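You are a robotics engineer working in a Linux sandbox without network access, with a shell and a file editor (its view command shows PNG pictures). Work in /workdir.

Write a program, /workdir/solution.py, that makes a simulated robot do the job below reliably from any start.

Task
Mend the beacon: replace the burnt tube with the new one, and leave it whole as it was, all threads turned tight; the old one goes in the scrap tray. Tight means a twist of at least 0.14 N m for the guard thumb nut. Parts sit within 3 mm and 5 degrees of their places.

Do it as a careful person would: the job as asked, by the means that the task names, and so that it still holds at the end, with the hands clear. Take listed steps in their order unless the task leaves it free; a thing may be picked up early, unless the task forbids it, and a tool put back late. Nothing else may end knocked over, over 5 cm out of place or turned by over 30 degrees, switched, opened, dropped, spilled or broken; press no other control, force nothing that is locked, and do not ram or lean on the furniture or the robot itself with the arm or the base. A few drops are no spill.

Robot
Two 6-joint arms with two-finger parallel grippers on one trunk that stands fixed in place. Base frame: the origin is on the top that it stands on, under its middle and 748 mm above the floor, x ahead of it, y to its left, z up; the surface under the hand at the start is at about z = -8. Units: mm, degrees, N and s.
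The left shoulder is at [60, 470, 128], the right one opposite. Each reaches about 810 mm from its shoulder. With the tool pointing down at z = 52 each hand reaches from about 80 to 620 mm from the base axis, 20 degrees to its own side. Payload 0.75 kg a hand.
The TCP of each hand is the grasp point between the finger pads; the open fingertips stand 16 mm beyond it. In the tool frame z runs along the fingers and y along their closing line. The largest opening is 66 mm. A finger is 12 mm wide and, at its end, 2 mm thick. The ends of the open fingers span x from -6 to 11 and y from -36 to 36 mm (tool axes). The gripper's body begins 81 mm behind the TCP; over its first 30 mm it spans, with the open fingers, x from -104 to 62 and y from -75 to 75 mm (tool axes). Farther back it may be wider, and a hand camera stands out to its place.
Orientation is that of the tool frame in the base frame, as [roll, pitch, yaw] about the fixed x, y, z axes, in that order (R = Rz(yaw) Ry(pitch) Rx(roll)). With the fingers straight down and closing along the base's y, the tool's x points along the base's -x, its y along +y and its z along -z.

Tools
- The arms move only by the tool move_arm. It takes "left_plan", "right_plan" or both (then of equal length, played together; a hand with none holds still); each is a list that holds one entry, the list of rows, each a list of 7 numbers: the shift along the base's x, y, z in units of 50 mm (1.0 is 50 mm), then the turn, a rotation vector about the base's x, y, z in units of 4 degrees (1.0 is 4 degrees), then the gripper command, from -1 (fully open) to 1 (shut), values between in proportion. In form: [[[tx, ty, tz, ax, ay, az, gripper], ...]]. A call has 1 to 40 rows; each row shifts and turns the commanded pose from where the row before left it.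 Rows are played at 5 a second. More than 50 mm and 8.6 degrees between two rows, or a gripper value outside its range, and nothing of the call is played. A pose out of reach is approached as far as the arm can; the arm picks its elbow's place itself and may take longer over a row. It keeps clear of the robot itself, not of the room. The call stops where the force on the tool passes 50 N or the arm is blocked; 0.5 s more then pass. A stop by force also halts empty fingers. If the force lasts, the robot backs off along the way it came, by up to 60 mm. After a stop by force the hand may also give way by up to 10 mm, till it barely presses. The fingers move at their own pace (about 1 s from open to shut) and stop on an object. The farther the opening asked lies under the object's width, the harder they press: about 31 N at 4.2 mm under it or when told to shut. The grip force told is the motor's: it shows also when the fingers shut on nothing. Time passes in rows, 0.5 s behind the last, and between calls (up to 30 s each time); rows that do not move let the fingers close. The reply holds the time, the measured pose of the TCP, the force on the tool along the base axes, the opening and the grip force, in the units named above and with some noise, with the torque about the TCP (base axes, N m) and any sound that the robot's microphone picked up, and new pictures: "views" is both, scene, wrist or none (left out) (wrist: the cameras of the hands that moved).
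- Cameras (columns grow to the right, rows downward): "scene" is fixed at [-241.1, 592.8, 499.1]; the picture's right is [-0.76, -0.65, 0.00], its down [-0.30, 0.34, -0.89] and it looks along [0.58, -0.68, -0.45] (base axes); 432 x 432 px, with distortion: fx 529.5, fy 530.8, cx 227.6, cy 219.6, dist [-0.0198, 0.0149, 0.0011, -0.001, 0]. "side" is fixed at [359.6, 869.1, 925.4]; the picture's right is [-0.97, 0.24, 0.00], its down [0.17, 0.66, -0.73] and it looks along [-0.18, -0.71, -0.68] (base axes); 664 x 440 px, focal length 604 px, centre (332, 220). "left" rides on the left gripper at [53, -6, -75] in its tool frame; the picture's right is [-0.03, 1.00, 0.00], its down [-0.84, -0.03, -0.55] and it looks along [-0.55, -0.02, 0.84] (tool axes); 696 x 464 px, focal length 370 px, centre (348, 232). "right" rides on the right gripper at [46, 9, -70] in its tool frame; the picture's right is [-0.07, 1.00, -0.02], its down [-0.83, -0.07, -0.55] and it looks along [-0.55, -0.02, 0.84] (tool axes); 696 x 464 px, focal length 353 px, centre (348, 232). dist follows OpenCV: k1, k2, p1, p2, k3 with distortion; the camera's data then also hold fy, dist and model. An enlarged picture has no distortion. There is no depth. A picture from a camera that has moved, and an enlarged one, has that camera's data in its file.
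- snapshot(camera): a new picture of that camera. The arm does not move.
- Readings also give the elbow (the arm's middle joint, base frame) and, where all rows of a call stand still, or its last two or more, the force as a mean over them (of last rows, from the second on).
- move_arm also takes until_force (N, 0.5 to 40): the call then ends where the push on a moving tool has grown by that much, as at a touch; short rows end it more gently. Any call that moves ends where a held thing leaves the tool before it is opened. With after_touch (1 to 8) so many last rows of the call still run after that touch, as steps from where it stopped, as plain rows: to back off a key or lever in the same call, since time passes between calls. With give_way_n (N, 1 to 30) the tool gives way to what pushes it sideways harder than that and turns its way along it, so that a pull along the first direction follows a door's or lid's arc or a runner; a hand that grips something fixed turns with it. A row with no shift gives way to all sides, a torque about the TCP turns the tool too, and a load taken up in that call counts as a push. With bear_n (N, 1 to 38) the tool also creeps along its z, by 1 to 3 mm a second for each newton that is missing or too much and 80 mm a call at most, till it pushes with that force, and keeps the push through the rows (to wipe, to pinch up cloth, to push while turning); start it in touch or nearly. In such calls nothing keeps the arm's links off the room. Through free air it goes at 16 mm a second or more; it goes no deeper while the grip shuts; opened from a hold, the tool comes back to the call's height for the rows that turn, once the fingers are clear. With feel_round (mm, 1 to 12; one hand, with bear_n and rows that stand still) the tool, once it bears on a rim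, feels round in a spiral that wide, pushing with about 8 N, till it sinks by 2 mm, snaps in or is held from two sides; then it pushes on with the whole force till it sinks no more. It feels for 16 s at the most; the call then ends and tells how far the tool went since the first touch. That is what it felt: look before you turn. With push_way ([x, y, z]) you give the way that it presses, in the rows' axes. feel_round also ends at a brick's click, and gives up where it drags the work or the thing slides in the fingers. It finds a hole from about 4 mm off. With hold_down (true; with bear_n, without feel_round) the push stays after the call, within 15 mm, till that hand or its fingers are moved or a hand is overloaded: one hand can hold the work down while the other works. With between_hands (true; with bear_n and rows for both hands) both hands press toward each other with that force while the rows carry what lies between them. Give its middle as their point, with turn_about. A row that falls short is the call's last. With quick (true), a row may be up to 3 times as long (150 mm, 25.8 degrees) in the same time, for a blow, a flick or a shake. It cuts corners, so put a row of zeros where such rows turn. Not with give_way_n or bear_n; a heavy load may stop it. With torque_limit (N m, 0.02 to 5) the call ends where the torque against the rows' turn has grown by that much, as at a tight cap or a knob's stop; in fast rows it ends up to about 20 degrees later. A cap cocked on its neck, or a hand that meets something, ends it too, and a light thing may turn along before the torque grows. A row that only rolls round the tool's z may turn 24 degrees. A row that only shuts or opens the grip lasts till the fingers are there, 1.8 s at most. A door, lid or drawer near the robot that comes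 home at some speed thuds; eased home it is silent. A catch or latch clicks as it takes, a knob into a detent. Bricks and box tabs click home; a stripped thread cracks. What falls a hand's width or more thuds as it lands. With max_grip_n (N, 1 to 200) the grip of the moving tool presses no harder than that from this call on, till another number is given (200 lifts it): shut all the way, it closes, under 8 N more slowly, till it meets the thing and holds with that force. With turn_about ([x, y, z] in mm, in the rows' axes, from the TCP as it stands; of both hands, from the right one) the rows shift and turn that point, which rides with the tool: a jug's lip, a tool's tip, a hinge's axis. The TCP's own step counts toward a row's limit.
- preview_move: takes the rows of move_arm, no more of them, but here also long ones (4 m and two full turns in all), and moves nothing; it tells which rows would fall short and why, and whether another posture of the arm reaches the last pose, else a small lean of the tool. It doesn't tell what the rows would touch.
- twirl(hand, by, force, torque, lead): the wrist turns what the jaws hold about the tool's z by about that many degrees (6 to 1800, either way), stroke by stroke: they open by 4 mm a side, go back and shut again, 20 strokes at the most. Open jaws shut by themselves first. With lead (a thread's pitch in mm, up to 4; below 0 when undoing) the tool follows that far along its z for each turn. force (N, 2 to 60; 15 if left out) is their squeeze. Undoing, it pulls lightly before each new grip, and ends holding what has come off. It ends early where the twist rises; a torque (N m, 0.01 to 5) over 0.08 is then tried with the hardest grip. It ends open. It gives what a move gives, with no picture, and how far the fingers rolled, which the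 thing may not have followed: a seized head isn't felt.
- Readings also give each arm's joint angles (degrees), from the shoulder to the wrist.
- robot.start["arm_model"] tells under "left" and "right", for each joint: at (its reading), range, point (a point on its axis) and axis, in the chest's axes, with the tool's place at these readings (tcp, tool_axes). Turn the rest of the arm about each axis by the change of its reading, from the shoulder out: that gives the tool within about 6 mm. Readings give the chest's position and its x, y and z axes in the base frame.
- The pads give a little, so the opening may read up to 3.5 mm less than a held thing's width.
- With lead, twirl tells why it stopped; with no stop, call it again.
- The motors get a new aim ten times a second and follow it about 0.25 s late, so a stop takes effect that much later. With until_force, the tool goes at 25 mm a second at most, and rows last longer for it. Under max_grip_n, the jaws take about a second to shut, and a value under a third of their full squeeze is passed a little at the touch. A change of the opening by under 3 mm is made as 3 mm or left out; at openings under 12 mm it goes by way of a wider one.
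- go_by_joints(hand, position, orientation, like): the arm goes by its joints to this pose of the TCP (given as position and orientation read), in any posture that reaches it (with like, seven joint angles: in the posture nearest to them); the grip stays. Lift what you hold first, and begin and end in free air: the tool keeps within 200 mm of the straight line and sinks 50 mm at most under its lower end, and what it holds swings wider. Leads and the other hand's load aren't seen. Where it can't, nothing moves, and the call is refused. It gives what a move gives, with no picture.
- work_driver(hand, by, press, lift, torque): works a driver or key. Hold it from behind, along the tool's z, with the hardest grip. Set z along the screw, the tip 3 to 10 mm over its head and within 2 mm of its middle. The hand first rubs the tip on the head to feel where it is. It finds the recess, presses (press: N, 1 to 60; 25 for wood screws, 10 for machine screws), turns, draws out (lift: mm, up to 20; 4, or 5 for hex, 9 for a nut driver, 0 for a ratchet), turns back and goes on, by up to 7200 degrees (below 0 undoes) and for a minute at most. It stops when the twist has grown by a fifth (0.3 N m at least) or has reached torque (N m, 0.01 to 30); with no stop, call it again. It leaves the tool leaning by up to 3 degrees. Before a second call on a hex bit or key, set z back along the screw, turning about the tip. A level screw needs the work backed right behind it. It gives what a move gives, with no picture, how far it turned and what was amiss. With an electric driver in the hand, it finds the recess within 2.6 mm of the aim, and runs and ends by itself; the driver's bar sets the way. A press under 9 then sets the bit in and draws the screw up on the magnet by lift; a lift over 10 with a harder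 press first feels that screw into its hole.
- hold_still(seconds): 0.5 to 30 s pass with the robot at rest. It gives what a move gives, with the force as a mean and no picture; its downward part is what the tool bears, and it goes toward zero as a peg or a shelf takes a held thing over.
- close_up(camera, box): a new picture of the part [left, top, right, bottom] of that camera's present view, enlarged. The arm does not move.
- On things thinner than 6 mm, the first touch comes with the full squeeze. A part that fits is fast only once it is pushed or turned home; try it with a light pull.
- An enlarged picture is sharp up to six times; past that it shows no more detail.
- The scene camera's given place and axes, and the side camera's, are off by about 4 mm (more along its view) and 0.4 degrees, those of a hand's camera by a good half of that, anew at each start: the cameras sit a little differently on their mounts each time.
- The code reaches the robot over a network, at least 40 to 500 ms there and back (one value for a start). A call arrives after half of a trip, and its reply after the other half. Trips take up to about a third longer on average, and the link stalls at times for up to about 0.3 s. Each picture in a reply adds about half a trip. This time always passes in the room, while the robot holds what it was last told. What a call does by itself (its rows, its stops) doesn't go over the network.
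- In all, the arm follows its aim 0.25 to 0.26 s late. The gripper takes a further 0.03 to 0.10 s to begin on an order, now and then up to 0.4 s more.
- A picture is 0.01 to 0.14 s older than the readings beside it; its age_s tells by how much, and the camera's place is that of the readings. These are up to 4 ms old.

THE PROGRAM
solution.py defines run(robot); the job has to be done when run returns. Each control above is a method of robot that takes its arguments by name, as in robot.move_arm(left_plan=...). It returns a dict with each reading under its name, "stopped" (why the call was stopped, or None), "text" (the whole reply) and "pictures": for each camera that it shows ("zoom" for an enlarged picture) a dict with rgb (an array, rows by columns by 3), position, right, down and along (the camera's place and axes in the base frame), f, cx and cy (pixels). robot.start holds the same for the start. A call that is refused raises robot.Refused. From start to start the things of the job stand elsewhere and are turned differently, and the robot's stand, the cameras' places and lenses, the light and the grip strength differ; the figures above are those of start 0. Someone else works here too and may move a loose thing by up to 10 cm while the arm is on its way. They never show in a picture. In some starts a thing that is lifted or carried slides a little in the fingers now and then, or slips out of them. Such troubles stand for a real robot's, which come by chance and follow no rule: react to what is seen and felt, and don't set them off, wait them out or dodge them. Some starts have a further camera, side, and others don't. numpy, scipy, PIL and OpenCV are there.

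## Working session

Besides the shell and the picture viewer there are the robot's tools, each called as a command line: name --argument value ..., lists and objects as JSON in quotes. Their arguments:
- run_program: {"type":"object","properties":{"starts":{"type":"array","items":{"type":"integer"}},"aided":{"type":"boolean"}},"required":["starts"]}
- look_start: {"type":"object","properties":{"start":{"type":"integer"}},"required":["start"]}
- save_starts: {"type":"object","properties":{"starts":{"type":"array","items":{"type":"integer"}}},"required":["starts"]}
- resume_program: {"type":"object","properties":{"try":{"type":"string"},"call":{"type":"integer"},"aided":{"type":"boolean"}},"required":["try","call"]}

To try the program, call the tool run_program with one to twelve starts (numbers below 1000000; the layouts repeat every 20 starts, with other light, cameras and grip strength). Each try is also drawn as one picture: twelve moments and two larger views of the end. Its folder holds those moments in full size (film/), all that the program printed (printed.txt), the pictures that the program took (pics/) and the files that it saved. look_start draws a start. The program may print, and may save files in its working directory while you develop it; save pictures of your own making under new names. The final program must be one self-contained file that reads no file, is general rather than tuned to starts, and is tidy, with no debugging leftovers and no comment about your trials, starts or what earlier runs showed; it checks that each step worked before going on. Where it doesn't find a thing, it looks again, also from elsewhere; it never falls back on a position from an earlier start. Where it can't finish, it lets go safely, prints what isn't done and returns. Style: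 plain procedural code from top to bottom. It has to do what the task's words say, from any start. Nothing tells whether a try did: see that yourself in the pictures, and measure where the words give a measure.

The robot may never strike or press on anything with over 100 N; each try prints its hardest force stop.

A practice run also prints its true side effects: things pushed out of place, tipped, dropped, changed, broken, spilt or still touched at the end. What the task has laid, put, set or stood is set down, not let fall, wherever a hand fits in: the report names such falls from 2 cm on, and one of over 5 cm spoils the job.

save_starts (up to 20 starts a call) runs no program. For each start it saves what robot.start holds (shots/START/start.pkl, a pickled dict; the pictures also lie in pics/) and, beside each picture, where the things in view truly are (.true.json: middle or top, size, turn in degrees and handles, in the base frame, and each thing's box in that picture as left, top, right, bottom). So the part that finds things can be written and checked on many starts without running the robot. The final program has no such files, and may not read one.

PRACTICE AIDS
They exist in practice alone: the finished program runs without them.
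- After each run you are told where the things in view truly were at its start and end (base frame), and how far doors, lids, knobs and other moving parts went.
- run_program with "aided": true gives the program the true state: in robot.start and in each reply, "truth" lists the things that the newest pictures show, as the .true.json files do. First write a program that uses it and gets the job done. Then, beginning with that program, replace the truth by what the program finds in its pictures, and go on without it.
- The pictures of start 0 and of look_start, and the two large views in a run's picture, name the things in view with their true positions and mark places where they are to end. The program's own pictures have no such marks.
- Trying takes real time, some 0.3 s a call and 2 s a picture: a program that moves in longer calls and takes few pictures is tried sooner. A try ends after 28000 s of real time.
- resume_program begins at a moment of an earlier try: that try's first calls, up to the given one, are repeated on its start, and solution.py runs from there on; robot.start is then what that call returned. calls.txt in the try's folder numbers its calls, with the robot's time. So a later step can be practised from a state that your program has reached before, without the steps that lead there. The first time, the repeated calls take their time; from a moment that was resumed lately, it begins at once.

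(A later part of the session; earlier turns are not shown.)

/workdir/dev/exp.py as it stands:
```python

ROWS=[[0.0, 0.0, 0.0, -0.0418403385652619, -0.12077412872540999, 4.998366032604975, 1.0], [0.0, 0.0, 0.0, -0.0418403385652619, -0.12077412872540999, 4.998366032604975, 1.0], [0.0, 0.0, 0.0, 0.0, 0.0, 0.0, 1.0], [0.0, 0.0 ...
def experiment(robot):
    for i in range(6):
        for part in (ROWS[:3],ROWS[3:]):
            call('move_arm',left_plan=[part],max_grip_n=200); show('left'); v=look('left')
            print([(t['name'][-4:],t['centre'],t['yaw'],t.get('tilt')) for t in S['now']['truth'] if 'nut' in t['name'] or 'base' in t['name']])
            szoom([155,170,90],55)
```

```bash
cd /workdir && cat src/p4* src/p5*
```

```text
# --------------------------------------------------- the table and its map

CELL = 5
GRID = np.stack(np.meshgrid(np.arange(-200, 700, CELL), np.arange(-650, 700, CELL), 0.0,
                            indexing="ij"), -1)[:, :, 0]
HOME = {"left": np.array([330.0, 380, 330]), "right": np.array([310.0, -330, 330])}


def table_height():
    return S["level"] - BASE_HEIGHT * S["size"]


def cells(points):
    index = np.round((points[..., :2] - GRID[0, 0, :2]) / CELL).astype(int)
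    return np.clip(index, 0, np.array(GRID.shape[:2]) - 1)


def body(t):
    return to_world(t, np.vstack([s["points"] for s in t["shape"][0]]))


def footprint(points):
    """The cells under a convex body."""
    rim = cv2.convexHull(cells(points)[:, ::-1].astype(np.int32))
    return cv2.fillConvexPoly(np.zeros(GRID.shape[:2], np.uint8), rim, 1) > 0


def distance_from(mask):
    return ndimage.distance_transform_edt(~mask) * CELL


def carve(views):
    """Map the heights of all that is not known by name: what hides the bare table is solid."""
    heights = np.full(GRID.shape[:2], 300.0)
    paper = np.zeros(GRID.shape[:2])
    for view in views:
        for z in range(288, -1, -12):
            pixels = project(view, GRID + UP * (table_height() + z))
            empty = in_view(view, pixels) & (sample(bare_table(view), pixels) > 0.9)
            heights[empty] = np.minimum(heights[empty], z)
        vote = (view["image"].mean(-1) > 60) * np.where(plain(view), 1, -1)
        paper += in_view(view, pixels) * sample(vote.astype(np.float32), pixels)
    depth = np.zeros(GRID.shape[1])
    for i in range(cells(np.array([150, 0]))[0], len(GRID)):  # the leaflet leans back from its foot
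        depth = (depth + CELL) * (heights[i] > 0)
        heights[i] = np.minimum(heights[i], np.where(paper[i] > 0, 20, 140) + 1.6 * depth)
    heights = ndimage.median_filter(heights, 3)
    heights[(GRID[..., 0] < 30) & (abs(GRID[..., 1]) < 350)] = 0  # open air behind the table
    for t in S["things"].values():
        heights[distance_from(footprint(body(t))) < 18] = 0
    S["fixed"] = heights


def height_map(but=()):
    """How high things stand over the table, leaving out those named."""
    heights = S["fixed"].copy()
    x, y = GRID[..., 0], GRID[..., 1]
    heights[np.hypot(x, y) < 60] = 110  # the mast's foot
    heights[(x < 25) & (abs(y) < 30)] = 600  # and its pole
    for name, t in S["things"].items():
        for s in t["shape"][0] if name not in but else ():
            points = to_world(t, s["points"])
            under = footprint(points)
            heights[under] = np.maximum(heights[under], points[:, 2].max() - table_height())
    return heights


def hand_points(p, R, width):
    """Points all over the hand, but for its fingertips."""
    tip, middle, root = finger_sections(width)
    finger = np.vstack([*np.linspace(tip, middle, 7)[1:], root])
    return p + np.vstack([finger, finger * [1, -1, 1], HAND_POINTS]) @ R.T


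def crowding(heights, p, R, width):
    """0 where the hand has room to spare, growing as it comes near things or into them."""
    points = hand_points(p, R, width)
    total = 0
    for spread, weight in ((0, 1), (8, 0.3), (18, 0.05)):
        near = (points + hoop(spread, 0, count=6)[:, None]).reshape(-1, 3)
        depth = heights[tuple(cells(near).T)] + table_height() + 5 - near[:, 2]
        total += weight * np.clip(depth.max(), 0, 20)
    return total


def facing(target, R, distance):
    """Where the TCP has to be for its camera to show a target clear of the fingers."""
    return target - R @ (np.array([50, 0, -73]) + distance * np.array([-0.36, 0, 0.93]))


def survey():
    """Look over the whole table from above with both hands."""
    for hand in HANDS:
        p, R = pose(hand)
        move(hand, [p[0] - 20, p[1], 330], R)
    views = []
    for hand, side in zip(HANDS, (1, -1)):
        for x, y, lean in ((320, 200, 10), (210, 110, 10), (90, 100, 0), (90, 170, 22), (220, 240, 15)):
            move(hand, [x, side * y, 330], down(180, -lean), 45)
            views.append(look(hand))
        move(hand, HOME[hand], down(180), 45)
        views.append(look(hand))
        seen = np.vstack([hues(v)[v["image"].mean(-1) > 60] for v in views if v["hand"] == hand])
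        counts = ndimage.gaussian_filter(np.histogram2d(*seen.T, 100, [[-1, 1], [-1, 1]])[0], 1)
        common = np.argwhere((counts == ndimage.maximum_filter(counts, 7)) & (counts > 0.2 * counts.max()))
        S["table hue"][hand] = min(common, key=sum) / 50 - 0.99  # the bluest common colour
    return views


# ------------------------------------------------------------- calibration

def whole_beacon(p, R):
    return dict(thing("base", p, R), shape=assembly(S["fitted"]))


def sight_beacon(views):
    """Find the whole beacon by its amber dome; give the views that agree on it, each with its fit."""
    found = []
    for view in views:
        hue = hues(view)
        amber = ndimage.binary_closing((hue[..., 0] > 0.3) & (hue[..., 1] > 0.7), iterations=4)
        for blob in blobs(amber, 400)[:3]:
            guess = whole_beacon(at_height(view, blob.mean(0), 75) - UP * 45, np.eye(3))
            t = search(view, spun(guess, range(-180, 0, 9)), [20, 20, 0], [9, 9, 15, 3, 3, 5],
                       [view["fingers"]])
            if t["match"] > 0.5 and shown(view, t) > 0.4:
                found.append((view, t))
    if not found:
        return []
    best = max(found, key=lambda pair: pair[1]["match"] * shown(*pair))[1]
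    found = [(view, t if t["R"][:, 0] @ best["R"][:, 0] > 0 else dict(t, R=t["R"] @ yawed(180)))
             for view, t in found]
    return [(view, t) for view, t in found
            if norm(t["p"] - best["p"]) < 90 and t["R"][:, 0] @ best["R"][:, 0] > 0.97]


def calibrate(sightings):
    """Find both arms' errors, and the beacon's place and size, from views of it and of the fingers."""
    def unpack(x):
        base = dict(whole_beacon(x[30:33], yawed(x[33])), size=1 + x[34])
        return dict(left=x[:15], right=x[15:30]), base

    def misses(x, pairs):
        errors, base = unpack(x)
        result = []
        for view, on_base, points, targets, normals, _ in pairs:
            aim_camera(view, errors[view["hand"]])
            pixels = project(view, to_world(base if on_base else view["fingers"], points))
            result.append(((targets - pixels) * normals).sum(1))
        return np.concatenate(result)

    arm_sigma = [1.5, 1.5, 1.5, 3, 3, 3, 1, 1, 1, 2.2, 2.2, 2.2, 0.2, 0.2, 0.2]
    sigma = np.array(arm_sigma * 2 + [1e4, 1e4, 1e4, 1e4, 0.03])
    x = np.r_[np.zeros(30), sightings[-1][1]["p"], heading(sightings[-1][1]["R"][:, 0]), 0]
    fits = [(view, True, dict(t)) for view, t in sightings]
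    for view in S["finger views"]:
        fits.append((view, False, fit([dict(view, fingers=NOTHING)], view["fingers"], [3, 3, 3, 0, 0, 0],
                                      reaches=(14, 10, 6, 4, 3, 2))))
    for reach, spreads in ((3, (50, 10, 3, 1)), (3, (1, 1)), (2, (0.7, 0.7))):
        pairs = []
        for view, on_base, t in fits:
            E = edges(view, t, [view["fingers"]] * on_base)
            points, pixels, normals, way, weights = match_edges(view, E, reach)
            pairs.append((view, on_base, to_local(t, points), pixels + normals * way[:, None], normals, weights))
        weights = np.concatenate([pair[-1] for pair in pairs])
        for spread in spreads:
            now = misses(x, pairs)
            J = np.array([now - misses(x + nudge, pairs) for nudge in np.eye(len(x)) / 1000]).T * 1000
            x += robust_step(J, now, weights * max(spread, 1) ** 2, spread, x, sigma)
        left = misses(x, pairs)
        errors, base = unpack(x)
        fits = [(view, on_base, base if on_base else view["fingers"]) for view, on_base, _ in fits]
    S.update(errors=errors, size=base["size"], base=base, level=base["p"][2])
    S["things"]["base"] = base
    return np.mean(abs(left[weights > 0]) < 1)


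def close_sightings(hand, count):
    """See the beacon from near by, in postures as unlike one another as there is room for."""
    heights, target = height_map(), S["base"]["p"] + UP * 20
    home = heading(SHOULDER[hand] - target)
    turns = [leaning(lean, home + side) @ down(yaw) for lean in (0, 15, 30, 45)
             for side in (-60, -30, 0, 30, 60) for yaw in home + np.arange(-100, 101, 25)]
    poses = [(facing(target, R, distance), R) for R in turns for distance in (215, 270)]
    poses = [(p, R) for p, R in poses if p[2] > target[2] + 125
             and strain(hand, p, R) == 0 and crowding(heights, p, R, 66) == 0]
    postures = np.array([joints_for(hand, *pair) for pair in poses]).reshape(-1, 6) * [1, 2, 2, 1.5, 1.5, 0.6]
    chosen = [postures[:, 1].argmax()] if poses else []
    while 0 < len(chosen) < count:
        chosen.append(norm(postures[:, None] - postures[chosen]).min(1).argmax())
    sightings = []
    for i in sorted(set(chosen), key=lambda i: postures[i, 5]):
        if not sightings:
            move(hand, (poses[i][0] + HOME[hand] * [1, 1, 1.3]) / 2, down(180), 45)
        move(hand, *poses[i], 40)
        view = look(hand)
        t = search(view, [S["base"]], [20, 20, 0], [9, 9, 9, 3, 3, 3], [view["fingers"]])
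        sightings.append((view, t))
    move(hand, (pose(hand)[0] + HOME[hand] * [1, 1, 1.3]) / 2, down(180), 45)
    move(hand, HOME[hand], down(180), 45)
    return [(view, t) for view, t in sightings if t["match"] > 0.45]


def take_bearings():
    """Survey the table, calibrate the arms on the beacon and give the views."""
    views = survey()
    sightings = sight_beacon(views)
    if not sightings:
        views = survey()
        sightings = sight_beacon(views)
    if not sightings:
        raise RuntimeError("the beacon was not found")
    S["finger views"] = views[2::3]
    calibrate(sightings)
    carve([aim_camera(view, S["errors"][view["hand"]]) for view in views])
    sightings = [(view, S["base"]) for view, _ in sightings]
    S["main"] = min(HANDS, key=lambda hand: norm(SHOULDER[hand] - S["base"]["p"]))
    for hand in HANDS:
        closer = close_sightings(hand, 6 if hand == S["main"] else 4)
        sightings += closer
        views += [view for view, _ in closer]
    if calibrate(sightings) < 0.6:
        raise RuntimeError("the views of the beacon do not agree")
    arrow = [sum(sample(view["image"], project(view, to_world(S["base"], [0, y, 0]))).sum()
                 for view, _ in sightings) for y in (-43.5, 43.5)]
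    if arrow[1] > arrow[0]:  # the base's -y is the side with the white arrow
        S["base"]["R"] = S["base"]["R"] @ yawed(180)
    return [aim_camera(view, S["errors"][view["hand"]]) for view in views]


# ------------------------------------------------ finding and moving parts

# For each part: the fingertips' height on it, its width there, the squeeze.
GRIPS = {"guard": (79.5, 22.7, 25), "dome": (46, 54.3, 15), "lens": (36, 46.3, 15),
         "ring": (4, 40.3, 15), "nut": (6, 20.7, 20), "tube": (5.5, 23.7, 20)}
# How a part can rest on the table: its tilt and the height of its origin.
RESTS = {"tube": ((103, 20.1), (0, 11.3), (37, 12))}
ON_TABLE = [4, 4, 1.5, 0.3, 0.3, 0]
IN_HAND = [2, 0.7, 2, 1.5, 4, 0]
LEAST_MATCH = 0.55


def carried(hand):
    """The thing in a hand, where it is now."""
    (p, R), t = pose(hand), S["held"][hand]
    return dict(t, p=p + R @ t["p"], R=R @ t["R"])


def note_hold(hand, t):
    p, R = pose(hand)
    S["held"][hand] = dict(t, p=R.T @ (t["p"] - p), R=R.T @ t["R"])


def centre_hold(hand):
    """The fingers bring a round thing's axis into the plane between them."""
    t = S["held"][hand]
    axis = t["R"][:, 2]
    gripped = to_world(t, UP * (GRIPS[t["kind"]][0] + 5)) * [1, 0, 1]
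    t["R"] = turn(np.degrees(np.cross(axis, unit(axis * [1, 0, 1])))) @ t["R"]
    t["p"] = t["p"] + gripped - to_world(t, UP * (GRIPS[t["kind"]][0] + 5))


def pose_to_put(hand, goal):
    """The hand's pose that brings what it holds to a goal."""
    R = goal["R"] @ S["held"][hand]["R"].T
    return goal["p"] - R @ S["held"][hand]["p"], R


def pose_to_take(t, yaw=-90):
    R = t["R"] @ down(yaw)
    return to_world(t, UP * GRIPS[t["kind"]][0]) - R @ TIP, R


def gap_for(kind):
    return min(66, GRIPS[kind][1] * S["size"] + 14)


def travel(hand, p, R):
    """Go to a pose, no higher than it takes to clear all that is on the way."""
    heights = ndimage.maximum_filter(height_map(), 5) + table_height()
    points = np.vstack([hand_points(0, np.eye(3), opening(hand)), TIP])
    if hand in S["held"]:
        points = np.vstack([points, body(S["held"][hand])])
    start, start_R = pose(hand)
    level = min(start[2], p[2])
    for at, q in zip(np.linspace(start, p, 25), np.linspace(joints(hand), joints_for(hand, p, R), 25)):
        there = at + points @ chain(hand, q)[1].T
        needed = at[2] + (heights[tuple(cells(there).T)] - there[:, 2]).max() + 10
        level = max(level, min(needed, table_height() + 240))
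    stages = [(np.r_[start[:2], level], start_R)] * int(level > start[2] + 3)
    stages += [(np.r_[p[:2], level], R)] * int(level > p[2] + 3) + [(p, R)]
    for stage in stages:
        stopped = move(hand, *stage)
        if stopped:
            return stopped
    return None


def go_home(hand):
    if norm(pose(hand)[0] - HOME[hand]) > 30:
        travel(hand, HOME[hand], down(180))


def take_turn(hand):
    """Clear the table's middle for one hand."""
    go_home("right" if hand == "left" else "left")


def set_fitted(parts):
    S["fitted"] = parts
    S["base"] = S["things"]["base"] = dict(S["base"], shape=assembly(parts))


def follow_base(view, others=(), span=15):
    """Bring the base's place up to date; tell whether the view shows it."""
    sigma = [3, 3, 0.7 if view["hand"] == S["main"] else 3, 0, 0, 3]
    guess = dict(S["base"], p=np.r_[S["base"]["p"][:2], S["level"]])
    t = fit([view], guess, sigma, others)
    if t["match"] < 0.7:
        turns = 6 * np.arange(-(span // 15), span // 15 + 1)
        t = max(t, search(view, spun(guess, turns), [span, span, 0], sigma, others),
                key=lambda t: t["match"])
    if t["match"] > 0.45:
        S["base"] = S["things"]["base"] = t
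    return t["match"] > 0.45


def base_stayed(view, x, rise):
    """Tell that the base has not come up with a part that was lifted off it at x."""
    base, held = S["base"], [carried(view["hand"])]
    tipped = base["R"] @ turn([0, -np.sign(x) * np.degrees(rise / 140), 0])
    lifted = dict(base, p=base["p"] + UP * rise * 80 / (80 + abs(x)), R=tipped)
    return search(view, spun(base, (-4, 0, 4)), [6, 6, 0], [3, 3, 0.3, 0, 0, 3], held)["match"] > max(
        0.35, search(view, [lifted], [6, 6, 0], [3, 3, 0.3, 0.3, 0.3, 3], held)["match"])


def outlooks(hand, target, distance):
    """Poses that show a target, the easiest first."""
    heights, home = height_map(), heading(SHOULDER[hand] - target)
    found = []
    for yaw in (0, 60, -60, 120, -120):
        turns = [leaning(lean, home) @ down(home + yaw) for lean in (0, 15, -15, 30, 45)]
        poses = [(facing(target, R, distance), R) for R in turns]
        costs = [strain(hand, p, R) + crowding(heights, p, R, 66) for p, R in poses]
        found.append((min(costs), poses[np.argmin(costs)]))
    found.sort(key=lambda pair: pair[0])
    return [outlook for cost, outlook in found if cost < found[0][0] + 3]


def find_base(hand):
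    for outlook in outlooks(hand, S["base"]["p"], 340):
        travel(hand, *outlook)
        if follow_base(look(hand), [carried(hand)] if hand in S["held"] else [], 120):
            return
    raise RuntimeError("the beacon's base was not found")


def approach_base(hand, p, R):
    """Hover clear above the beacon, over a pose on it, and see where the beacon is now."""
    base = S["base"]
    p, R = to_local(base, p), base["R"].T @ R
    for _ in range(3):
        base = S["base"]
        hanging = pose(hand)[0][2] - body(carried(hand))[:, 2].min() if hand in S["held"] else 16
        travel(hand, np.r_[to_world(base, p)[:2], body(base)[:, 2].max() + hanging + 16], base["R"] @ R)
        view = look(hand)
        if follow_base(view, [carried(hand)] if hand in S["held"] else []):
            return view
        find_base(hand)
    raise RuntimeError("the beacon's base was not found")


def resting(kind, place, rests=None):
    """The ways in which a part may rest at a place on the table."""
    guesses = []
    for angle, height in rests or RESTS.get(kind, ((0, 0),)):
        t = thing(kind, np.r_[place[:2], table_height() + height * S["size"]], turn([0, angle, 0]))
        guesses += spun(t, range(0, 360, 15) if angle else range(0, 180, 10) if kind == "guard" else [0])
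    return guesses


def sigma_for(t):
    if tilt(t["R"]) > 10:
        return [4, 4, 1.5, 3, 3, 8]
    return ON_TABLE[:5] + [8 * (t["kind"] == "guard")]


def sight_tube(views):
    """The likeliest places of the new tube: small white things on the bare table."""
    found = []
    for view in views:
        table, light = bare_table(view), view["image"].mean(-1)
        white = plain(view) & (light > 0.9 * (light * table).sum() / (table.sum() + 1))
        for blob in blobs(ndimage.binary_opening(white, iterations=2), 60):
            place = at_height(view, blob.mean(0), table_height() + 18)
            pixel = norm(place - view["C"]) / view["f"]
            around = sample(table, project(view, place + hoop(42, 0))).mean()
            if len(blob) * pixel ** 2 < 3500 and around > 0.45 and pixel < 2:
                t = search(view, resting("tube", place), [14, 14, 0], ON_TABLE[:5] + [8])
                found.append(dict(t, merit=t["match"] * shown(view, t)))
    votes = [sum(u["merit"] ** 4 for u in found if norm(u["p"] - t["p"]) < 20) + t["merit"] for t in found]
    return [found[i] for i in np.argsort(votes)[::-1]]


def sight_tray(views):
    """The scrap tray: the rectangle that covers the most red and the least bare table. Or None."""
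    red, clear = np.zeros((2,) + GRID.shape[:2], np.float32)
    for view in views:
        pixels = project(view, GRID + UP * (table_height() + 22))
        hue = hues(view) - S["table hue"][view["hand"]]
        red += in_view(view, pixels) * sample(np.float32((hue[..., 0] > 0.6) & (hue[..., 1] < 0.6)), pixels)
        clear += in_view(view, pixels) * sample(bare_table(view), pixels)
    evidence = (red - clear) / np.maximum(red + clear, 1)
    offsets, best = GRID[:41, :41] - GRID[20, 20], (0.2, None)
    for yaw in range(0, 180, 10):
        inside = np.float32((abs(offsets @ yawed(yaw)) <= [72, 56, 1]).all(-1))
        score = cv2.filter2D(evidence, -1, cv2.blur(inside, (3, 3))) / inside.sum()
        place = GRID.reshape(-1, 3)[score.argmax()] + UP * table_height()
        best = max(best, (score.max(), dict(thing("tray", place, yawed(yaw)), size=1)), key=lambda pair: pair[0])
    return best[1]


def see(view, t, span=15):
    """The thing as the view shows it near its last place, or None."""
    others = [u for u in S["things"].values() if norm(u["p"] - t["p"]) > 40]
    turns = (0, -15, 15) if sigma_for(t)[5] else (0,)
    seen = search(view, spun(t, turns), [span, span, 0], sigma_for(t), others)
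    return seen if seen["match"] > LEAST_MATCH else None


def find(hand, name):
    """Look for a loose part, first where it was, then all round there."""
    t = S["things"][name]
    travel(hand, *outlooks(hand, body(t).mean(0), 200)[0])
    view = look(hand)
    seen = see(view, t)
    if not seen:
        seen = search(view, resting(t["kind"], t["p"]), [25, 25, 0], ON_TABLE[:5] + [8])
        if seen["match"] < LEAST_MATCH:
            raise RuntimeError(f"the {name} was not found")
    S["things"][name] = seen
    return seen


def check_hold(hand, view):
    """Measure how the thing lies in the fingers; tell whether it is still there."""
    t = carried(hand)
    if not holds(hand, t["kind"]):
        return False
    sigma = [2, 2, 2, 3, 3, 3 * (t["kind"] == "guard")]
    seen = fit([view], t, sigma)
    note_hold(hand, seen)
    return True


def holds(hand, kind):
    return -4.5 < opening(hand) - GRIPS[kind][1] * S["size"] < 2.5


def close_on(hand, t, p, R):
    """Go down to a thing and grip it."""
    above = (pose(hand)[0] - p) @ UP
    settle(hand, p + UP * above, R, 1.2)
    lower(hand, p + UP * 8, R, 12)
    lower(hand, p, R)
    grip(hand, 0, GRIPS[t["kind"]][2])
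    if holds(hand, t["kind"]):
        note_hold(hand, t)
        centre_hold(hand)
        return True
    let_go(hand, t["kind"], above)
    return False


def let_go(hand, kind, height):
    grip(hand, gap_for(kind))
    S["held"].pop(hand, None)
    p, R = pose(hand)
    move(hand, p + UP * 12, R, 6)
    move(hand, p + UP * height, R)


def parking_place(hand, kind):
    """A clear place for a part, near the beacon and out of the hands' way."""
    heights = height_map()
    top = body(thing(kind, np.zeros(3), np.eye(3)))[:, 2].max()
    room = distance_from((heights > 0) | (GRID[..., 0] < 20) | (S["ceiling"] < top + 15))
    spare = room - GRIPS[kind][1] / 2 - 30 * (kind == "guard")
    cost = norm(GRID - S["base"]["p"]) - 4 * np.minimum(spare, 35) + 1e4 * (spare < 12)
    cost += 0.5 * abs(norm((GRID - SHOULDER[hand])[..., :2]) - 370)
    best = (np.inf, None)
    for i in np.argsort(cost[::3, ::3], axis=None)[:250]:
        place, spent = GRID[::3, ::3].reshape(-1, 3)[i] + UP * table_height(), cost[::3, ::3].flat[i]
        for yaw in (0, 30, -30, 60, -60, 90, -90) if spent < best[0] else ():
            t = thing(kind, place, yawed(heading(carried(hand)["R"][:, 0]) + yaw))
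            p, R = pose_to_put(hand, t)
            trouble = strain(hand, p, R) + strain(hand, p + UP * 70, R) + crowding(heights, p, R, gap_for(kind))
            trouble += max(0, 15 - room[tuple(cells(body(t)).T)].min())
            best = min(best, (spent + 50 * trouble + 0.3 * abs(yaw), t), key=lambda pair: pair[0])
    return best[1]


def set_down(hand, name, goal):
    """Stand what the hand holds on the table."""
    p, R = pose_to_put(hand, goal)
    travel(hand, p + UP * 22, R)
    check_hold(hand, look(hand))
    p, R = pose_to_put(hand, goal)
    lower(hand, p + UP * 6, R, 8)
    lower(hand, p - UP * 2, R, 2.5)
    t = carried(hand)
    S["things"][name] = dict(goal, p=np.r_[t["p"][:2], goal["p"][2]])
    ease(hand)
    let_go(hand, t["kind"], body(t)[:, 2].max() - p[2] + 30)


# How far a part has to rise to come clear of what it sits over.
CLEAR = {"guard": 80, "dome": 70, "lens": 61, "ring": 58, "nut": 22, "tube": 22}


def take_off(hand, kind):
    """Lift a part off the beacon and park it."""
    take_turn(hand)
    grip(hand, gap_for(kind))
    for _ in range(3):
        view = approach_base(hand, *pose_to_take(seated(kind)))
        t = fit([view], seated(kind), [1.5, 1.5, 0, 0, 0, 0])
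        p, R = pose_to_take(t)
        if close_on(hand, t, p, R):
            break
    else:
        raise RuntimeError(f"the {kind} could not be gripped")
    set_fitted([part for part in S["fitted"] if part[0] != kind])
    lower(hand, p + UP * 20, R, 7, UP)
    lower(hand, p + UP * CLEAR[kind] * S["size"], R, 20, UP)
    check_hold(hand, look(hand))
    set_down(hand, kind, parking_place(hand, kind))
```

```bash
cd /workdir && cat src/p6* src/p7* src/p8*; cat dev/wrap.py dev/build.py dev/trace.txt
```

```text
# -------------------------------------------------------------- thumb nuts

STROKE = 40  # as far as the fingers can turn beside the guard
THREAD = 5.6  # how far a nut rises from tight to free


def on_stud(x, risen):
    return moved(seated("nut", x), np.r_[UP * risen * S["size"], 0, 0, 0])


def nut_pose(nut, yaw, roll=0):
    """The hand's pose on a nut on its stud, leaning a little away from the guard."""
    outward = heading(S["base"]["R"][:, 0] * to_local(S["base"], nut["p"])[0])
    R = leaning(4.5, outward) @ down(outward + yaw)
    return to_world(nut, UP * (GRIPS["nut"][0] + 4)) - R @ [0.3, 0, 12], R @ yawed(roll)


def nut_stance(x):
    """The hand for the nut at x, and its yaw: 0 has its camera outside, 180 over the guard."""
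    def effort(stance):
        hand, yaw = stance
        poses = [nut_pose(on_stud(x, risen), yaw, roll) for risen, roll in ((50, 0), (0, 30), (0, -30))]
        return sum(strain(hand, *pair) + crowding(heights, *pair, 30) for pair in poses) + 3 * (hand != S["main"])

    heights = height_map(but=["base"])
    return min(((hand, yaw) for hand in HANDS for yaw in (0, 180)), key=effort)


def sight_nut(hand, x, risen):
    """The nut at x as the hand sees it; the base's place follows it."""
    view, guess = look(hand), on_stud(x, risen)
    nut = search(view, [guess], [8, 8, 0], [3, 3, 1, 0, 0, 0])
    if nut["match"] < 0.45:
        return None
    S["base"]["p"] = S["base"]["p"] + (nut["p"] - guess["p"]) * [1, 1, 0]
    follow_base(view, [nut], 3)
    return nut


def reach_nut(hand, x, yaw, risen):
    """Bring the open fingers down on either side of a nut."""
    take_turn(hand)
    grip(hand, GRIPS["nut"][1] * S["size"] + 8)
    approach_base(hand, *nut_pose(on_stud(x, risen), yaw))
    p, R = nut_pose(on_stud(x, risen), yaw)
    move(hand, p + UP * 60 + unit((p - S["base"]["p"]) * [1, 1, 0]) * 8, R)
    settle(hand, p + UP * 20, R, 1.5)
    lower(hand, *nut_pose(sight_nut(hand, x, risen) or on_stud(x, risen), yaw), 7)


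def centre_on_nut(hand, x, yaw, risen, roll):
    nut = sight_nut(hand, x, risen) or on_stud(x, risen)
    settle(hand, *nut_pose(nut, yaw, roll), 1, 3)
    ease(hand)
    return nut


def strokes(hand, way, count, squeeze):
    """Turn the nut on (way 1) or off (way -1) in quick strokes."""
    half, shut = S["aim"][hand][1][:, 2] * way * STROKE / 2, GRIPS["nut"][1] * S["size"] - squeeze
    there = [row(hand, rotation=half, width=shut)] * 2 + [row(hand, width=shut)]
    back = [row(hand, rotation=-half)] * 2 + [row(hand)]
    return play(hand, (there + back) * count, max_grip_n=200)


def lift_nut(hand, x, yaw):
    """Try with a light pull whether the nut comes off."""
    nut = centre_on_nut(hand, x, yaw, THREAD, 0)
    grip(hand, 0, GRIPS["nut"][2])
    note_hold(hand, dict(nut, R=yawed(heading(pose(hand)[1][:, 0]) + 90)))
    centre_hold(hand)
    p, R = pose(hand)
    if lower(hand, p + UP * 16, R, 4, UP) < 2:
        view = look(hand)
        if check_hold(hand, view) and base_stayed(view, x, 16):
            return True
    lower(hand, p, R)
    ease(hand)
    grip(hand, GRIPS["nut"][1] * S["size"] + 8)
    del S["held"][hand]
    return False


def unscrew(x):
    hand, yaw = nut_stance(x)
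    reach_nut(hand, x, yaw, 0)
    set_fitted([part for part in S["fitted"] if part != ("nut", x)])
    for batch in range(25):
        centre_on_nut(hand, x, yaw, min(THREAD, 0.53 * batch), STROKE / 2)
        strokes(hand, -1, 6, 20)
        if batch >= 10 and lift_nut(hand, x, yaw):
            return set_down(hand, f"nut {STUDS.index(x) + 1}", parking_place(hand, "nut"))
    raise RuntimeError("a thumb nut did not come off")

# --------------------------------------------------------------- the tubes

def side_grip(t, skew, camera, sideways=0):
    """The hand's pose on a tube that is not upright. skew: between the fingers and its axis."""
    coil = heading(t["R"][:, 2])
    R = turn(t["R"][:, 2] * sideways) @ leaning(tilt(t["R"]) - skew, coil) @ down(coil + camera)
    along = 12 + 0.2 * max(0, skew - 77 + 8 * (camera == 0))
    return to_world(t, UP * along) - R @ (TIP - [0, 0, 3.5]), R


def side_grips(t):
    """Ways to take a tube that is not upright, the best first: cost, hand, pose."""
    heights, ways = height_map(but=["new tube"]), []
    for skew in (45, 55, 70, 80, 90) if tilt(t["R"]) > 60 else (0, 17, 35):
        for camera in (180, 0):
            for sideways in (0, 20, -20):
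                p, R = side_grip(t, skew, camera, sideways)
                for hand in HANDS:
                    cost = crowding(heights, p, R, gap_for("tube")) + strain(hand, p, R) + strain(hand, p + UP * 50, R)
                    cost += 1.5 * (skew > (55 if camera else 45)) + abs(tilt(t["R"]) - skew) / 100 + abs(sideways) / 40
                    ways.append((cost + 0.3 * (camera == 0) + 0.3 * (hand != S["main"]), hand, p, R))
    return sorted(ways, key=lambda way: way[0])


def standing_place(hand):
    """Where and how the hand can stand the tube that it holds, or else lay it ready for that."""
    heights = height_map()
    room = distance_from((heights > 0) | (GRID[..., 0] < 20) | (S["ceiling"] < 80))
    cost = 0.3 * norm(GRID - S["base"]["p"]) - 4 * np.minimum(room, 70) + 1e4 * (room < 35)
    for arm in {hand, S["main"]}:
        cost += 0.5 * abs(norm((GRID - SHOULDER[arm])[..., :2]) - 370)
    back = -S["held"][hand]["R"][2]  # towards the wrist, in the tube's frame
    best = (np.inf, None)
    for angle, height in RESTS["tube"][1::-1]:
        for i in np.argsort(cost[::4, ::4], axis=None)[:100] if angle or back[2] > 0.45 else ():
            place = GRID[::4, ::4].reshape(-1, 3)[i] + UP * (table_height() + height * S["size"])
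            spent = cost[::4, ::4].flat[i] + 50 * strain(S["main"], place + UP * 90, down(180)) + angle
            for towards in range(0, 360, 20) if spent < best[0] else ():
                t = thing("tube", place, leaning(-angle, towards) @ yawed(towards - heading(back)))
                uses = [(hand, *pose_to_put(hand, t))] + [(S["main"], *side_grip(t, 55, 180))] * (angle > 0)
                trouble = sum(strain(arm, p, R) + strain(arm, p + UP * 60, R) for arm, p, R in uses)
                if spent + 50 * trouble < best[0]:
                    trouble += sum(crowding(heights, p, R, gap_for("tube")) for _, p, R in uses)
                    swing = abs(joints_for(*uses[0]) - joints(hand))[3:].sum()
                    best = min(best, (spent + 50 * trouble + 0.1 * swing, t), key=lambda pair: pair[0])
    return best[1]


def stand_tube():
    """Stand the new tube on its pins."""
    for _ in range(9):
        t = S["things"]["new tube"]
        hand = side_grips(t)[0][1] if tilt(t["R"]) > 10 else S["main"]
        take_turn(hand)
        grip(hand, 66)
        t = find(hand, "new tube")
        if tilt(t["R"]) < 10:
            return
        _, hand, p, R = side_grips(t)[0]
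        take_turn(hand)
        grip(hand, gap_for("tube"))
        travel(hand, p + UP * 45, R)
        seen = see(look(hand), t) or t
        p = p + seen["p"] - t["p"]
        if close_on(hand, seen, p, R):
            del S["things"]["new tube"]
            rise(hand, 25, 10)
            check_hold(hand, look(hand))
            set_down(hand, "new tube", standing_place(hand))
    raise RuntimeError("the new tube could not be stood up")


def pulling_pose(hand, towards):
    """The left hand astride the burnt tube or the right one on it, leaning towards a heading."""
    R = down(towards + 180, -38)
    if hand == "left":
        return S["base"]["p"] + yawed(towards)[:, 0] * 14 - R @ [-1.7, 0, 16], R
    return to_world(S["base"], UP * 11.5) - R @ (TIP - [0, 0, 3.5]), R


def plan_pull():
    """The headings towards which the two hands lean, nearly opposite to one another."""
    heights, costs = height_map(but=["base"]), {}
    for hand in HANDS:
        for towards in range(-180, 180, 5):
            p, R = pulling_pose(hand, towards)
            q = joints_for(hand, p, R)
            off_axis = abs(wrap(2 * (towards - heading(S["base"]["R"][:, 0])))) / 2
            costs[hand, towards] = (strain(hand, p, R) + strain(hand, p + UP * 60, R) + crowding(heights, p, R, 50)
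                                    + 6 * abs(np.sin(np.radians(q[3:5])).prod())
                                    + 0.7 * (hand == "left" and 18 < off_axis < 50))
    pairs = [(a, wrap(a + apart)) for a in range(-180, 180, 5) for apart in range(155, 206, 5)]
    best = min(pairs, key=lambda ab: costs["left", ab[0]] + costs["right", ab[1]] - abs(wrap(ab[0] - ab[1])) / 15)
    return dict(zip(HANDS, best))


def keep_clear(p, R, width):
    """Keep tall things from being parked where a hand will be."""
    points = hand_points(p, R, width)
    ceiling = np.full(GRID.shape[:2], 999.0)
    np.minimum.at(ceiling, tuple(cells(points).T), points[:, 2] - table_height())
    S["ceiling"] = np.minimum(S["ceiling"], ndimage.minimum_filter(ceiling, 9))


# ----------------------------------------------------------------- the job

def prepare(robot):
    S.clear()
    S.update({"robot": robot, "now": robot.start, "size": 1.0, "things": {}, "held": {},
              "table hue": {}, "ceiling": np.full(GRID.shape[:2], 999.0),
              "errors": {hand: np.zeros(15) for hand in HANDS},
              "play": dict.fromkeys(HANDS, PLAY), "width": dict.fromkeys(HANDS, 66),
              "fitted": [(kind, 0) for kind in ("tube", "ring", "lens", "dome", "guard")]
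              + [("nut", x) for x in STUDS]})
    S["aim"] = {hand: (read_pose(hand)[0] + UP * 6, down(180)) for hand in HANDS}
    views = take_bearings()
    places = sight_tube(views)
    if not places:
        raise RuntimeError("the new tube was not found")
    S["things"].update({"new tube": places[0], "tray": sight_tray(views)})
    carve(views)
    for hand, towards in plan_pull().items():
        keep_clear(*pulling_pose(hand, towards), 50)


def run(robot):
    prepare(robot)
    stand_tube()
    for x in STUDS:
        unscrew(x)
    for kind in ("guard", "dome", "lens", "ring"):
        take_off(S["main"], kind)

# ======== development wrapper (not part of the final program)
import pickle as _pk, copy as _cp, traceback as _tb, time as _tm
np.set_printoptions(precision=2, suppress=True, linewidth=200)
_LOG=[]; _VIEWS=[]; _FITS=[]; _STATES={}; _N=[RESUME_AT]; _TRUTH={}
_call0,_look0,_fit0,_search0=call,look,fit,search
def _small(S): return {k:v for k,v in S.items() if k not in('robot','now','views','finger views')}
def _snap(x): return {k:_snap(v) for k,v in x.items()} if isinstance(x,dict) else x
def call(control,**k):
    _STATES.setdefault(_N[0],_snap(_small(S)))
    r=_call0(control,**k); _N[0]+=1
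    _LOG.append((_N[0],control,k,{a:b for a,b in S['now'].items() if a not in('pictures','arm_model')}))
    for t in r.get('truth',[]): _TRUTH[t['name']]=t
    _LOG[-1][3]['lead']=_cp.deepcopy(S.get('play')); _LOG[-1][3]['goal']=_GOAL.pop() if _GOAL else None
    return r
_GOAL=[]; _move0=move
def move(hand,p,R,step=30):
    _GOAL[:]=[(np.array(p,float),R)]; return _move0(hand,p,R,step)
def look(hand):
    v=_look0(hand); v['id']=len(_VIEWS); v['n']=_N[0]
    _VIEWS.append({**{k:x for k,x in v.items() if k!='image'},'rgb':S['now']['pictures'][hand]['rgb'],'width':opening(hand),'truth':S['now'].get('truth')})
    return v
_depth=[0]
def _note(views,t,others):
    if not _depth[0]:
        who=[f.name for f in _tb.extract_stack()[:-2]][-3:]
        for v in views: _FITS.append(dict(view=v.get('id'),n=v.get('n'),kind=t.get('kind'),p=t['p'],R=t['R'],size=t['size'],match=t['match'],who=who,C=v['C'],VR=v['R'],px=project(v,edges(v,t,[*others,v['fingers']])[:,:3]).astype(np.float32)))
def fit(views,t,sigma,others=(),**k):
    r=_fit0(views,t,sigma,others,**k); _note(views,r,others); return r
def search(view,g,span,sigma,others=(),**k):
    _depth[0]+=1
    try: r=_search0(view,g,span,sigma,others,**k)
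    finally: _depth[0]-=1
    _note([view],r,others); return r
def say(*a): print('[%d %.0fs]'%(_N[0],S['now']['t']),*a)
def show(h,tag=''):
    r=S['now']; say(tag,pose(h)[0],'F',r[h+'_ft_force'],r[h+'_ft_torque'],'w',r[h+'_width'],r[h+'_grasp_force'],r['stopped'] or '')
def tr(*names):
    r=call('snapshot',camera='scene')
    for t in r.get('truth',[]):
        if not names or any(n in t['name'] for n in names): print('      T',t['name'],t.get('centre'),t['yaw'],t.get('tilt'),t.get('foot_top_z'))
def szoom(p,half=40,cam='scene'):
    c=call('snapshot',camera=cam)['pictures'][cam]; d=np.array(p)-c['position']; u=np.array([d@c['right'],d@c['down']])/(d@c['along'])*c['f']+[c['cx'],c['cy']]
    call('close_up',camera=cam,box=[int(x) for x in(u[0]-half,u[1]-half,u[0]+half,u[1]+half)])
def mark(tag=''):
    _STATES[_N[0]]=_snap(_small(S)); say('MARK',tag)
def _brief(x):
    if isinstance(x,dict) and 'p' in x: return '<%s %s yaw %.1f tilt %.1f m %.2f>'%(x.get('kind'),x['p'].round(1),heading(x['R'][:,0]),tilt(x['R']),x.get('match',-1))
    if isinstance(x,dict): return '{..}'
    if isinstance(x,np.ndarray): return str(x.round(2)) if x.ndim==1 and x.size<16 else 'A'
    if isinstance(x,(list,tuple)): return '('+' '.join(_brief(y) for y in x[:3])+')'
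    if isinstance(x,float): return '%.2f'%x
    return str(x)
def _trace(name,marks):
    f=globals()[name]
    def g(*a,**k):
        if marks: mark(name+_brief(a))
        r=f(*a,**k); say(' '*2+name+_brief(a),'->',_brief(r)); return r
    globals()[name]=g
for _n in TRACE.split():
    if _n.strip('*') in globals(): _trace(_n.strip('*'),_n.endswith('*'))
_run0=globals().get('run')
def run(robot):
    t0=_tm.time()
    try:
        if RESUME_STATE:
            import base64,zlib
            S.update(_pk.loads(zlib.decompress(base64.b64decode(RESUME_STATE)))); S['robot']=robot; S['now']=robot.start; S['things']['base']=S['base']
        (globals().get('experiment') or _run0)(robot)
    except Exception: print(_tb.format_exc())
    mark('end'); print('real',_tm.time()-t0,'cpu',_tm.process_time())
    _pk.dump(dict(log=_LOG,views=_VIEWS,fits=_FITS,states=_STATES),open('log.pkl','wb'))
"""build.py [final] | [exp.py] [TRY CALL]"""
import sys,glob,pickle,base64,zlib
a=sys.argv[1:]
src=''.join(open(f).read() for f in sorted(glob.glob('/workdir/src/p*.py')))
if a[:1]!=['final']:
    exp=open(a.pop(0)).read() if a and a[0].endswith('.py') else ''
    st,at='',0
    if a:
        at=int(a[1]); st=pickle.load(open(f'/workdir/runs/{a[0]}/log.pkl','rb'))['states'][int(a[2]) if a[2:] else at]; st=base64.b64encode(zlib.compress(st if isinstance(st,bytes) else pickle.dumps(st))).decode()
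    src+=f'\nRESUME_AT={at}\nRESUME_STATE="{st}"\nTRACE={open("/workdir/dev/trace.txt").read()!r}\n'+exp+open('/workdir/dev/wrap.py').read()
open('/workdir/solution.py','w').write(src.rstrip()+'\n'); compile(src,'solution.py','exec'); print(len(src.split('\n')),'lines')
stand_tube* unscrew* take_off* set_down find check_hold close_on lift_nut base_stayed plan_pull standing_place parking_place find_base sight_tray
```

```bash
cd /workdir && ls runs/020_start14 runs/020_start14/film | head -40; ls runs/020_start14/pics | tail -8; cat dev/lg.py dev/ov.py dev/lib.py dev/ed.py; tail -20 runs/020_start14/printed.txt
```

```text
runs/020_start14:
calls.txt
film
film.png
log.pkl
pics
printed.txt
solution.py

runs/020_start14/film:
00_0s.png
01_22s.png
02_55s.png
03_83s.png
04_115s.png
05_145s.png
06_194s.png
07_255s.png
08_327s.png
09_410s.png
10_523s.png
11_633s.png
423_left.json
423_left.png
439_left.json
439_left.png
458_left.json
458_left.png
461_left.json
461_left.png
"""lg.py RUN from to : per-call poses"""
exec(open('/workdir/dev/lib.py').read())
a=sys.argv[1:]; D=load(a[0]); lo,hi=int(a[1]),int(a[2])
for n,c,k,r in D['log']:
    if lo<=n<=hi and c!='snapshot':
      S['now']=r
      for h in HANDS:
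        if h+'_plan' in k or k.get('hand')==h:
            rows=np.array(k[h+'_plan'][0]) if h+'_plan' in k else np.zeros((1,7)); p,R=pose(h)
            print(n,h[0],'r%d'%len(rows),'d',(rows[:,:3].sum(0)*50).round(1),'tip',(p+R@TIP).round(1),'miss',(p+R@TIP-r['goal'][0]-r['goal'][1]@TIP).round(1) if r.get('goal') else '-','q',joints(h).round(0),'F',r[h+'_ft_force'],'T',r[h+'_ft_torque'][2],'w',r[h+'_width'],r[h+'_grasp_force'],r['stopped'] or '', r['lead'][h].round(1).ravel() if len(a)>3 else '')
"""ov.py RUN [from to] [filter]  : tile views with their fits -> dev/t.png (env K scale, N columns, CROP)"""
import os
exec(open('/workdir/dev/lib.py').read())
a=sys.argv[1:]
D=load(a[0]+'*' if len(a[0])<4 else a[0])
lo,hi=(int(a[1]),int(a[2])) if len(a)>2 else (0,10**6)
flt=a[3] if len(a)>3 else ''
K=float(os.environ.get('K',.7)); ims=[]
for v in D['views']:
    if not lo<=v['n']<=hi: continue
    fs=[f for f in D['fits'] if f['view']==v['id']]
    if flt and not any(flt in ' '.join(f['who']) for f in fs): continue
    im=draw(v,[] if os.environ.get('RAW') else [f['px'] for f in fs[-3:]],K)
    if os.environ.get('CROP'):
        c=[int(float(x)*K) for x in os.environ['CROP'].split(',')]; im=im[c[1]:c[3],c[0]:c[2]].copy()
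    ims.append(label(im,'%d %s '%(v['n'],v['hand'][0])+' '.join('%s:%.2f'%(f['kind'],f['match']) for f in fs[-3:])))
ims=ims[::int(os.environ.get('STEP',1))]
print(len(ims)); tile(ims,min(len(ims),int(os.environ.get('N',3))))
import glob,pickle,sys,time,json
exec(''.join(open(f).read() for f in sorted(glob.glob('/workdir/src/p*.py'))))
np.set_printoptions(precision=2,suppress=True,linewidth=200)
def load(run,at=None):
    D=pickle.load(open(glob.glob(f'/workdir/runs/{run}/log.pkl')[0],'rb'))
    st=D['states'][max(k for k in D['states'] if at is None or k<=at)]; S.clear(); S.update(pickle.loads(st) if isinstance(st,bytes) else st)
    for v in D['views']:
        v['image']=cv2.GaussianBlur(v['rgb'].astype(np.float32),(0,0),.8); aim_camera(v,S['errors'][v['hand']])
    S['now']=[l for l in D['log'] if at is None or l[0]<=max(at,D['log'][0][0])][-1][3]
    return D
def draw(v,Es,k=2,cols=((0,255,0),(255,0,255),(0,255,255))*9):
    im=cv2.resize(v['rgb'],None,fx=k,fy=k,interpolation=cv2.INTER_CUBIC if k>1 else cv2.INTER_AREA)
    for E,col in zip(Es,cols):
        for u in (E if E.shape[1]==2 else project(v,E[:,:3])):
            if abs(u).max()<5000: cv2.circle(im,tuple(np.round(((u+.5)*k-.5)*16).astype(int)),12 if k>1 else 6,col,-1,cv2.LINE_AA,4)
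    return im[:,:,::-1].copy()
def label(im,s): cv2.putText(im,s,(3,14),0,.45,(0,0,0),3); cv2.putText(im,s,(3,14),0,.45,(0,255,255),1); return im
def tile(ims,n,f='/workdir/dev/t.png'):
    ims=list(ims)+[0*ims[0]]*(-len(ims)%n); cv2.imwrite(f,np.vstack([np.hstack(ims[i:i+n]) for i in range(0,len(ims),n)]))
"""helpers to edit src by function name"""
import re,glob
def _find(name):
    for f in sorted(glob.glob('/workdir/src/p*.py')):
        s=open(f).read(); m=re.search(r'^def %s\(.*?(?=^\S|\Z)'%name,s.replace('\ndef %s('%name,'\ndef %s('%name),flags=re.S|re.M)
        if m: return f,s,m
    raise KeyError(name)
def put(text,after=None):
    """replace each def in text (or insert it after the previous one / `after`)"""
    for block in re.split(r'\n\n\n(?=def )',text.strip('\n')):
        name=re.match(r'def (\w+)',block)[1]
        try:
            f,s,m=_find(name); tail=m[0][len(m[0].rstrip('\n')):]; s=s[:m.start()]+block+tail+s[m.end():]
        except KeyError:
            f,s,m=_find(after); e=m.start()+len(m[0].rstrip('\n')); s=s[:e]+'\n\n\n'+block+s[e:]
        open(f,'w').write(s); after=name
def drop(*names):
    for name in names:
        f,s,m=_find(name); s=s[:m.start()]+s[m.end():]; open(f,'w').write(s.rstrip('\n')+'\n')
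def sub(a,b):
    hits=[f for f in glob.glob('/workdir/src/p*.py') if a in open(f).read()]
    assert len(hits)==1 and open(hits[0]).read().count(a)==1,(a,hits)
    s=open(hits[0]).read(); open(hits[0],'w').write(s.replace(a,b))
[348 554s]   parking_place(left dome) -> <dome [430.  145.   -6.5] yaw -102.0 tilt 0.0 m -1.00>
[351 558s]   check_hold(left {..}) -> True
[359 566s]   set_down(left dome <dome [430.  145.   -6.5] yaw -102.0 tilt 0.0 m -1.00>) -> None
[359 566s]   take_off(left dome) -> None
[359 566s] MARK take_off(left lens)
[369 577s]   close_on(left <lens [298.6 178.1  28.3] yaw -103.3 tilt 0.0 m 0.83> [301.79 177.31  81.26]) -> True
[377 583s]   check_hold(left {..}) -> True
[377 583s]   parking_place(left lens) -> <lens [430.  340.   -6.5] yaw -103.0 tilt 0.0 m -1.00>
[380 587s]   check_hold(left {..}) -> True
[392 598s]   set_down(left lens <lens [430.  340.   -6.5] yaw -103.0 tilt 0.0 m -1.00>) -> None
[392 598s]   take_off(left lens) -> None
[392 598s] MARK take_off(left ring)
[407 613s]   close_on(left <ring [299.6 178.   31.4] yaw -101.8 tilt 0.0 m 0.71> [302.88 177.3   51.52]) -> True
[414 619s]   check_hold(left {..}) -> True
[414 619s]   parking_place(left ring) -> <ring [310.  325.   -6.5] yaw -101.8 tilt 0.0 m -1.00>
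[417 622s]   check_hold(left {..}) -> True
[429 633s]   set_down(left ring <ring [310.  325.   -6.5] yaw -101.8 tilt 0.0 m -1.00>) -> None
[429 633s]   take_off(left ring) -> None
[429 633s] MARK end
real 689.8133301734924 cpu 43.350325345
```

View /workdir/runs/020_start14/film.png

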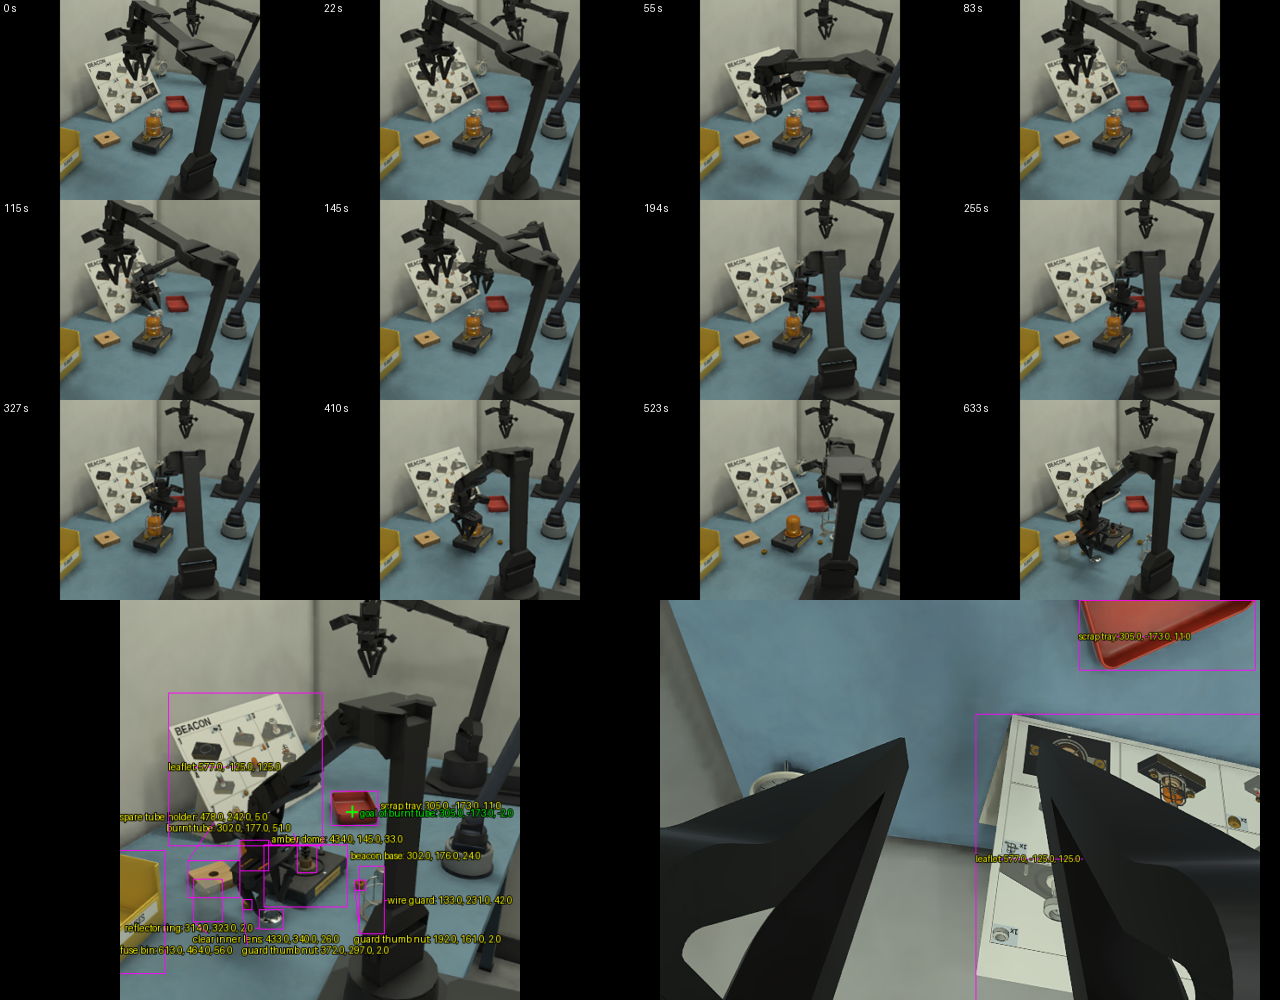

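```bash
cd /workdir && K=1 N=2 python dev/ov.py 020_start14 392 429
```

```text
3
```

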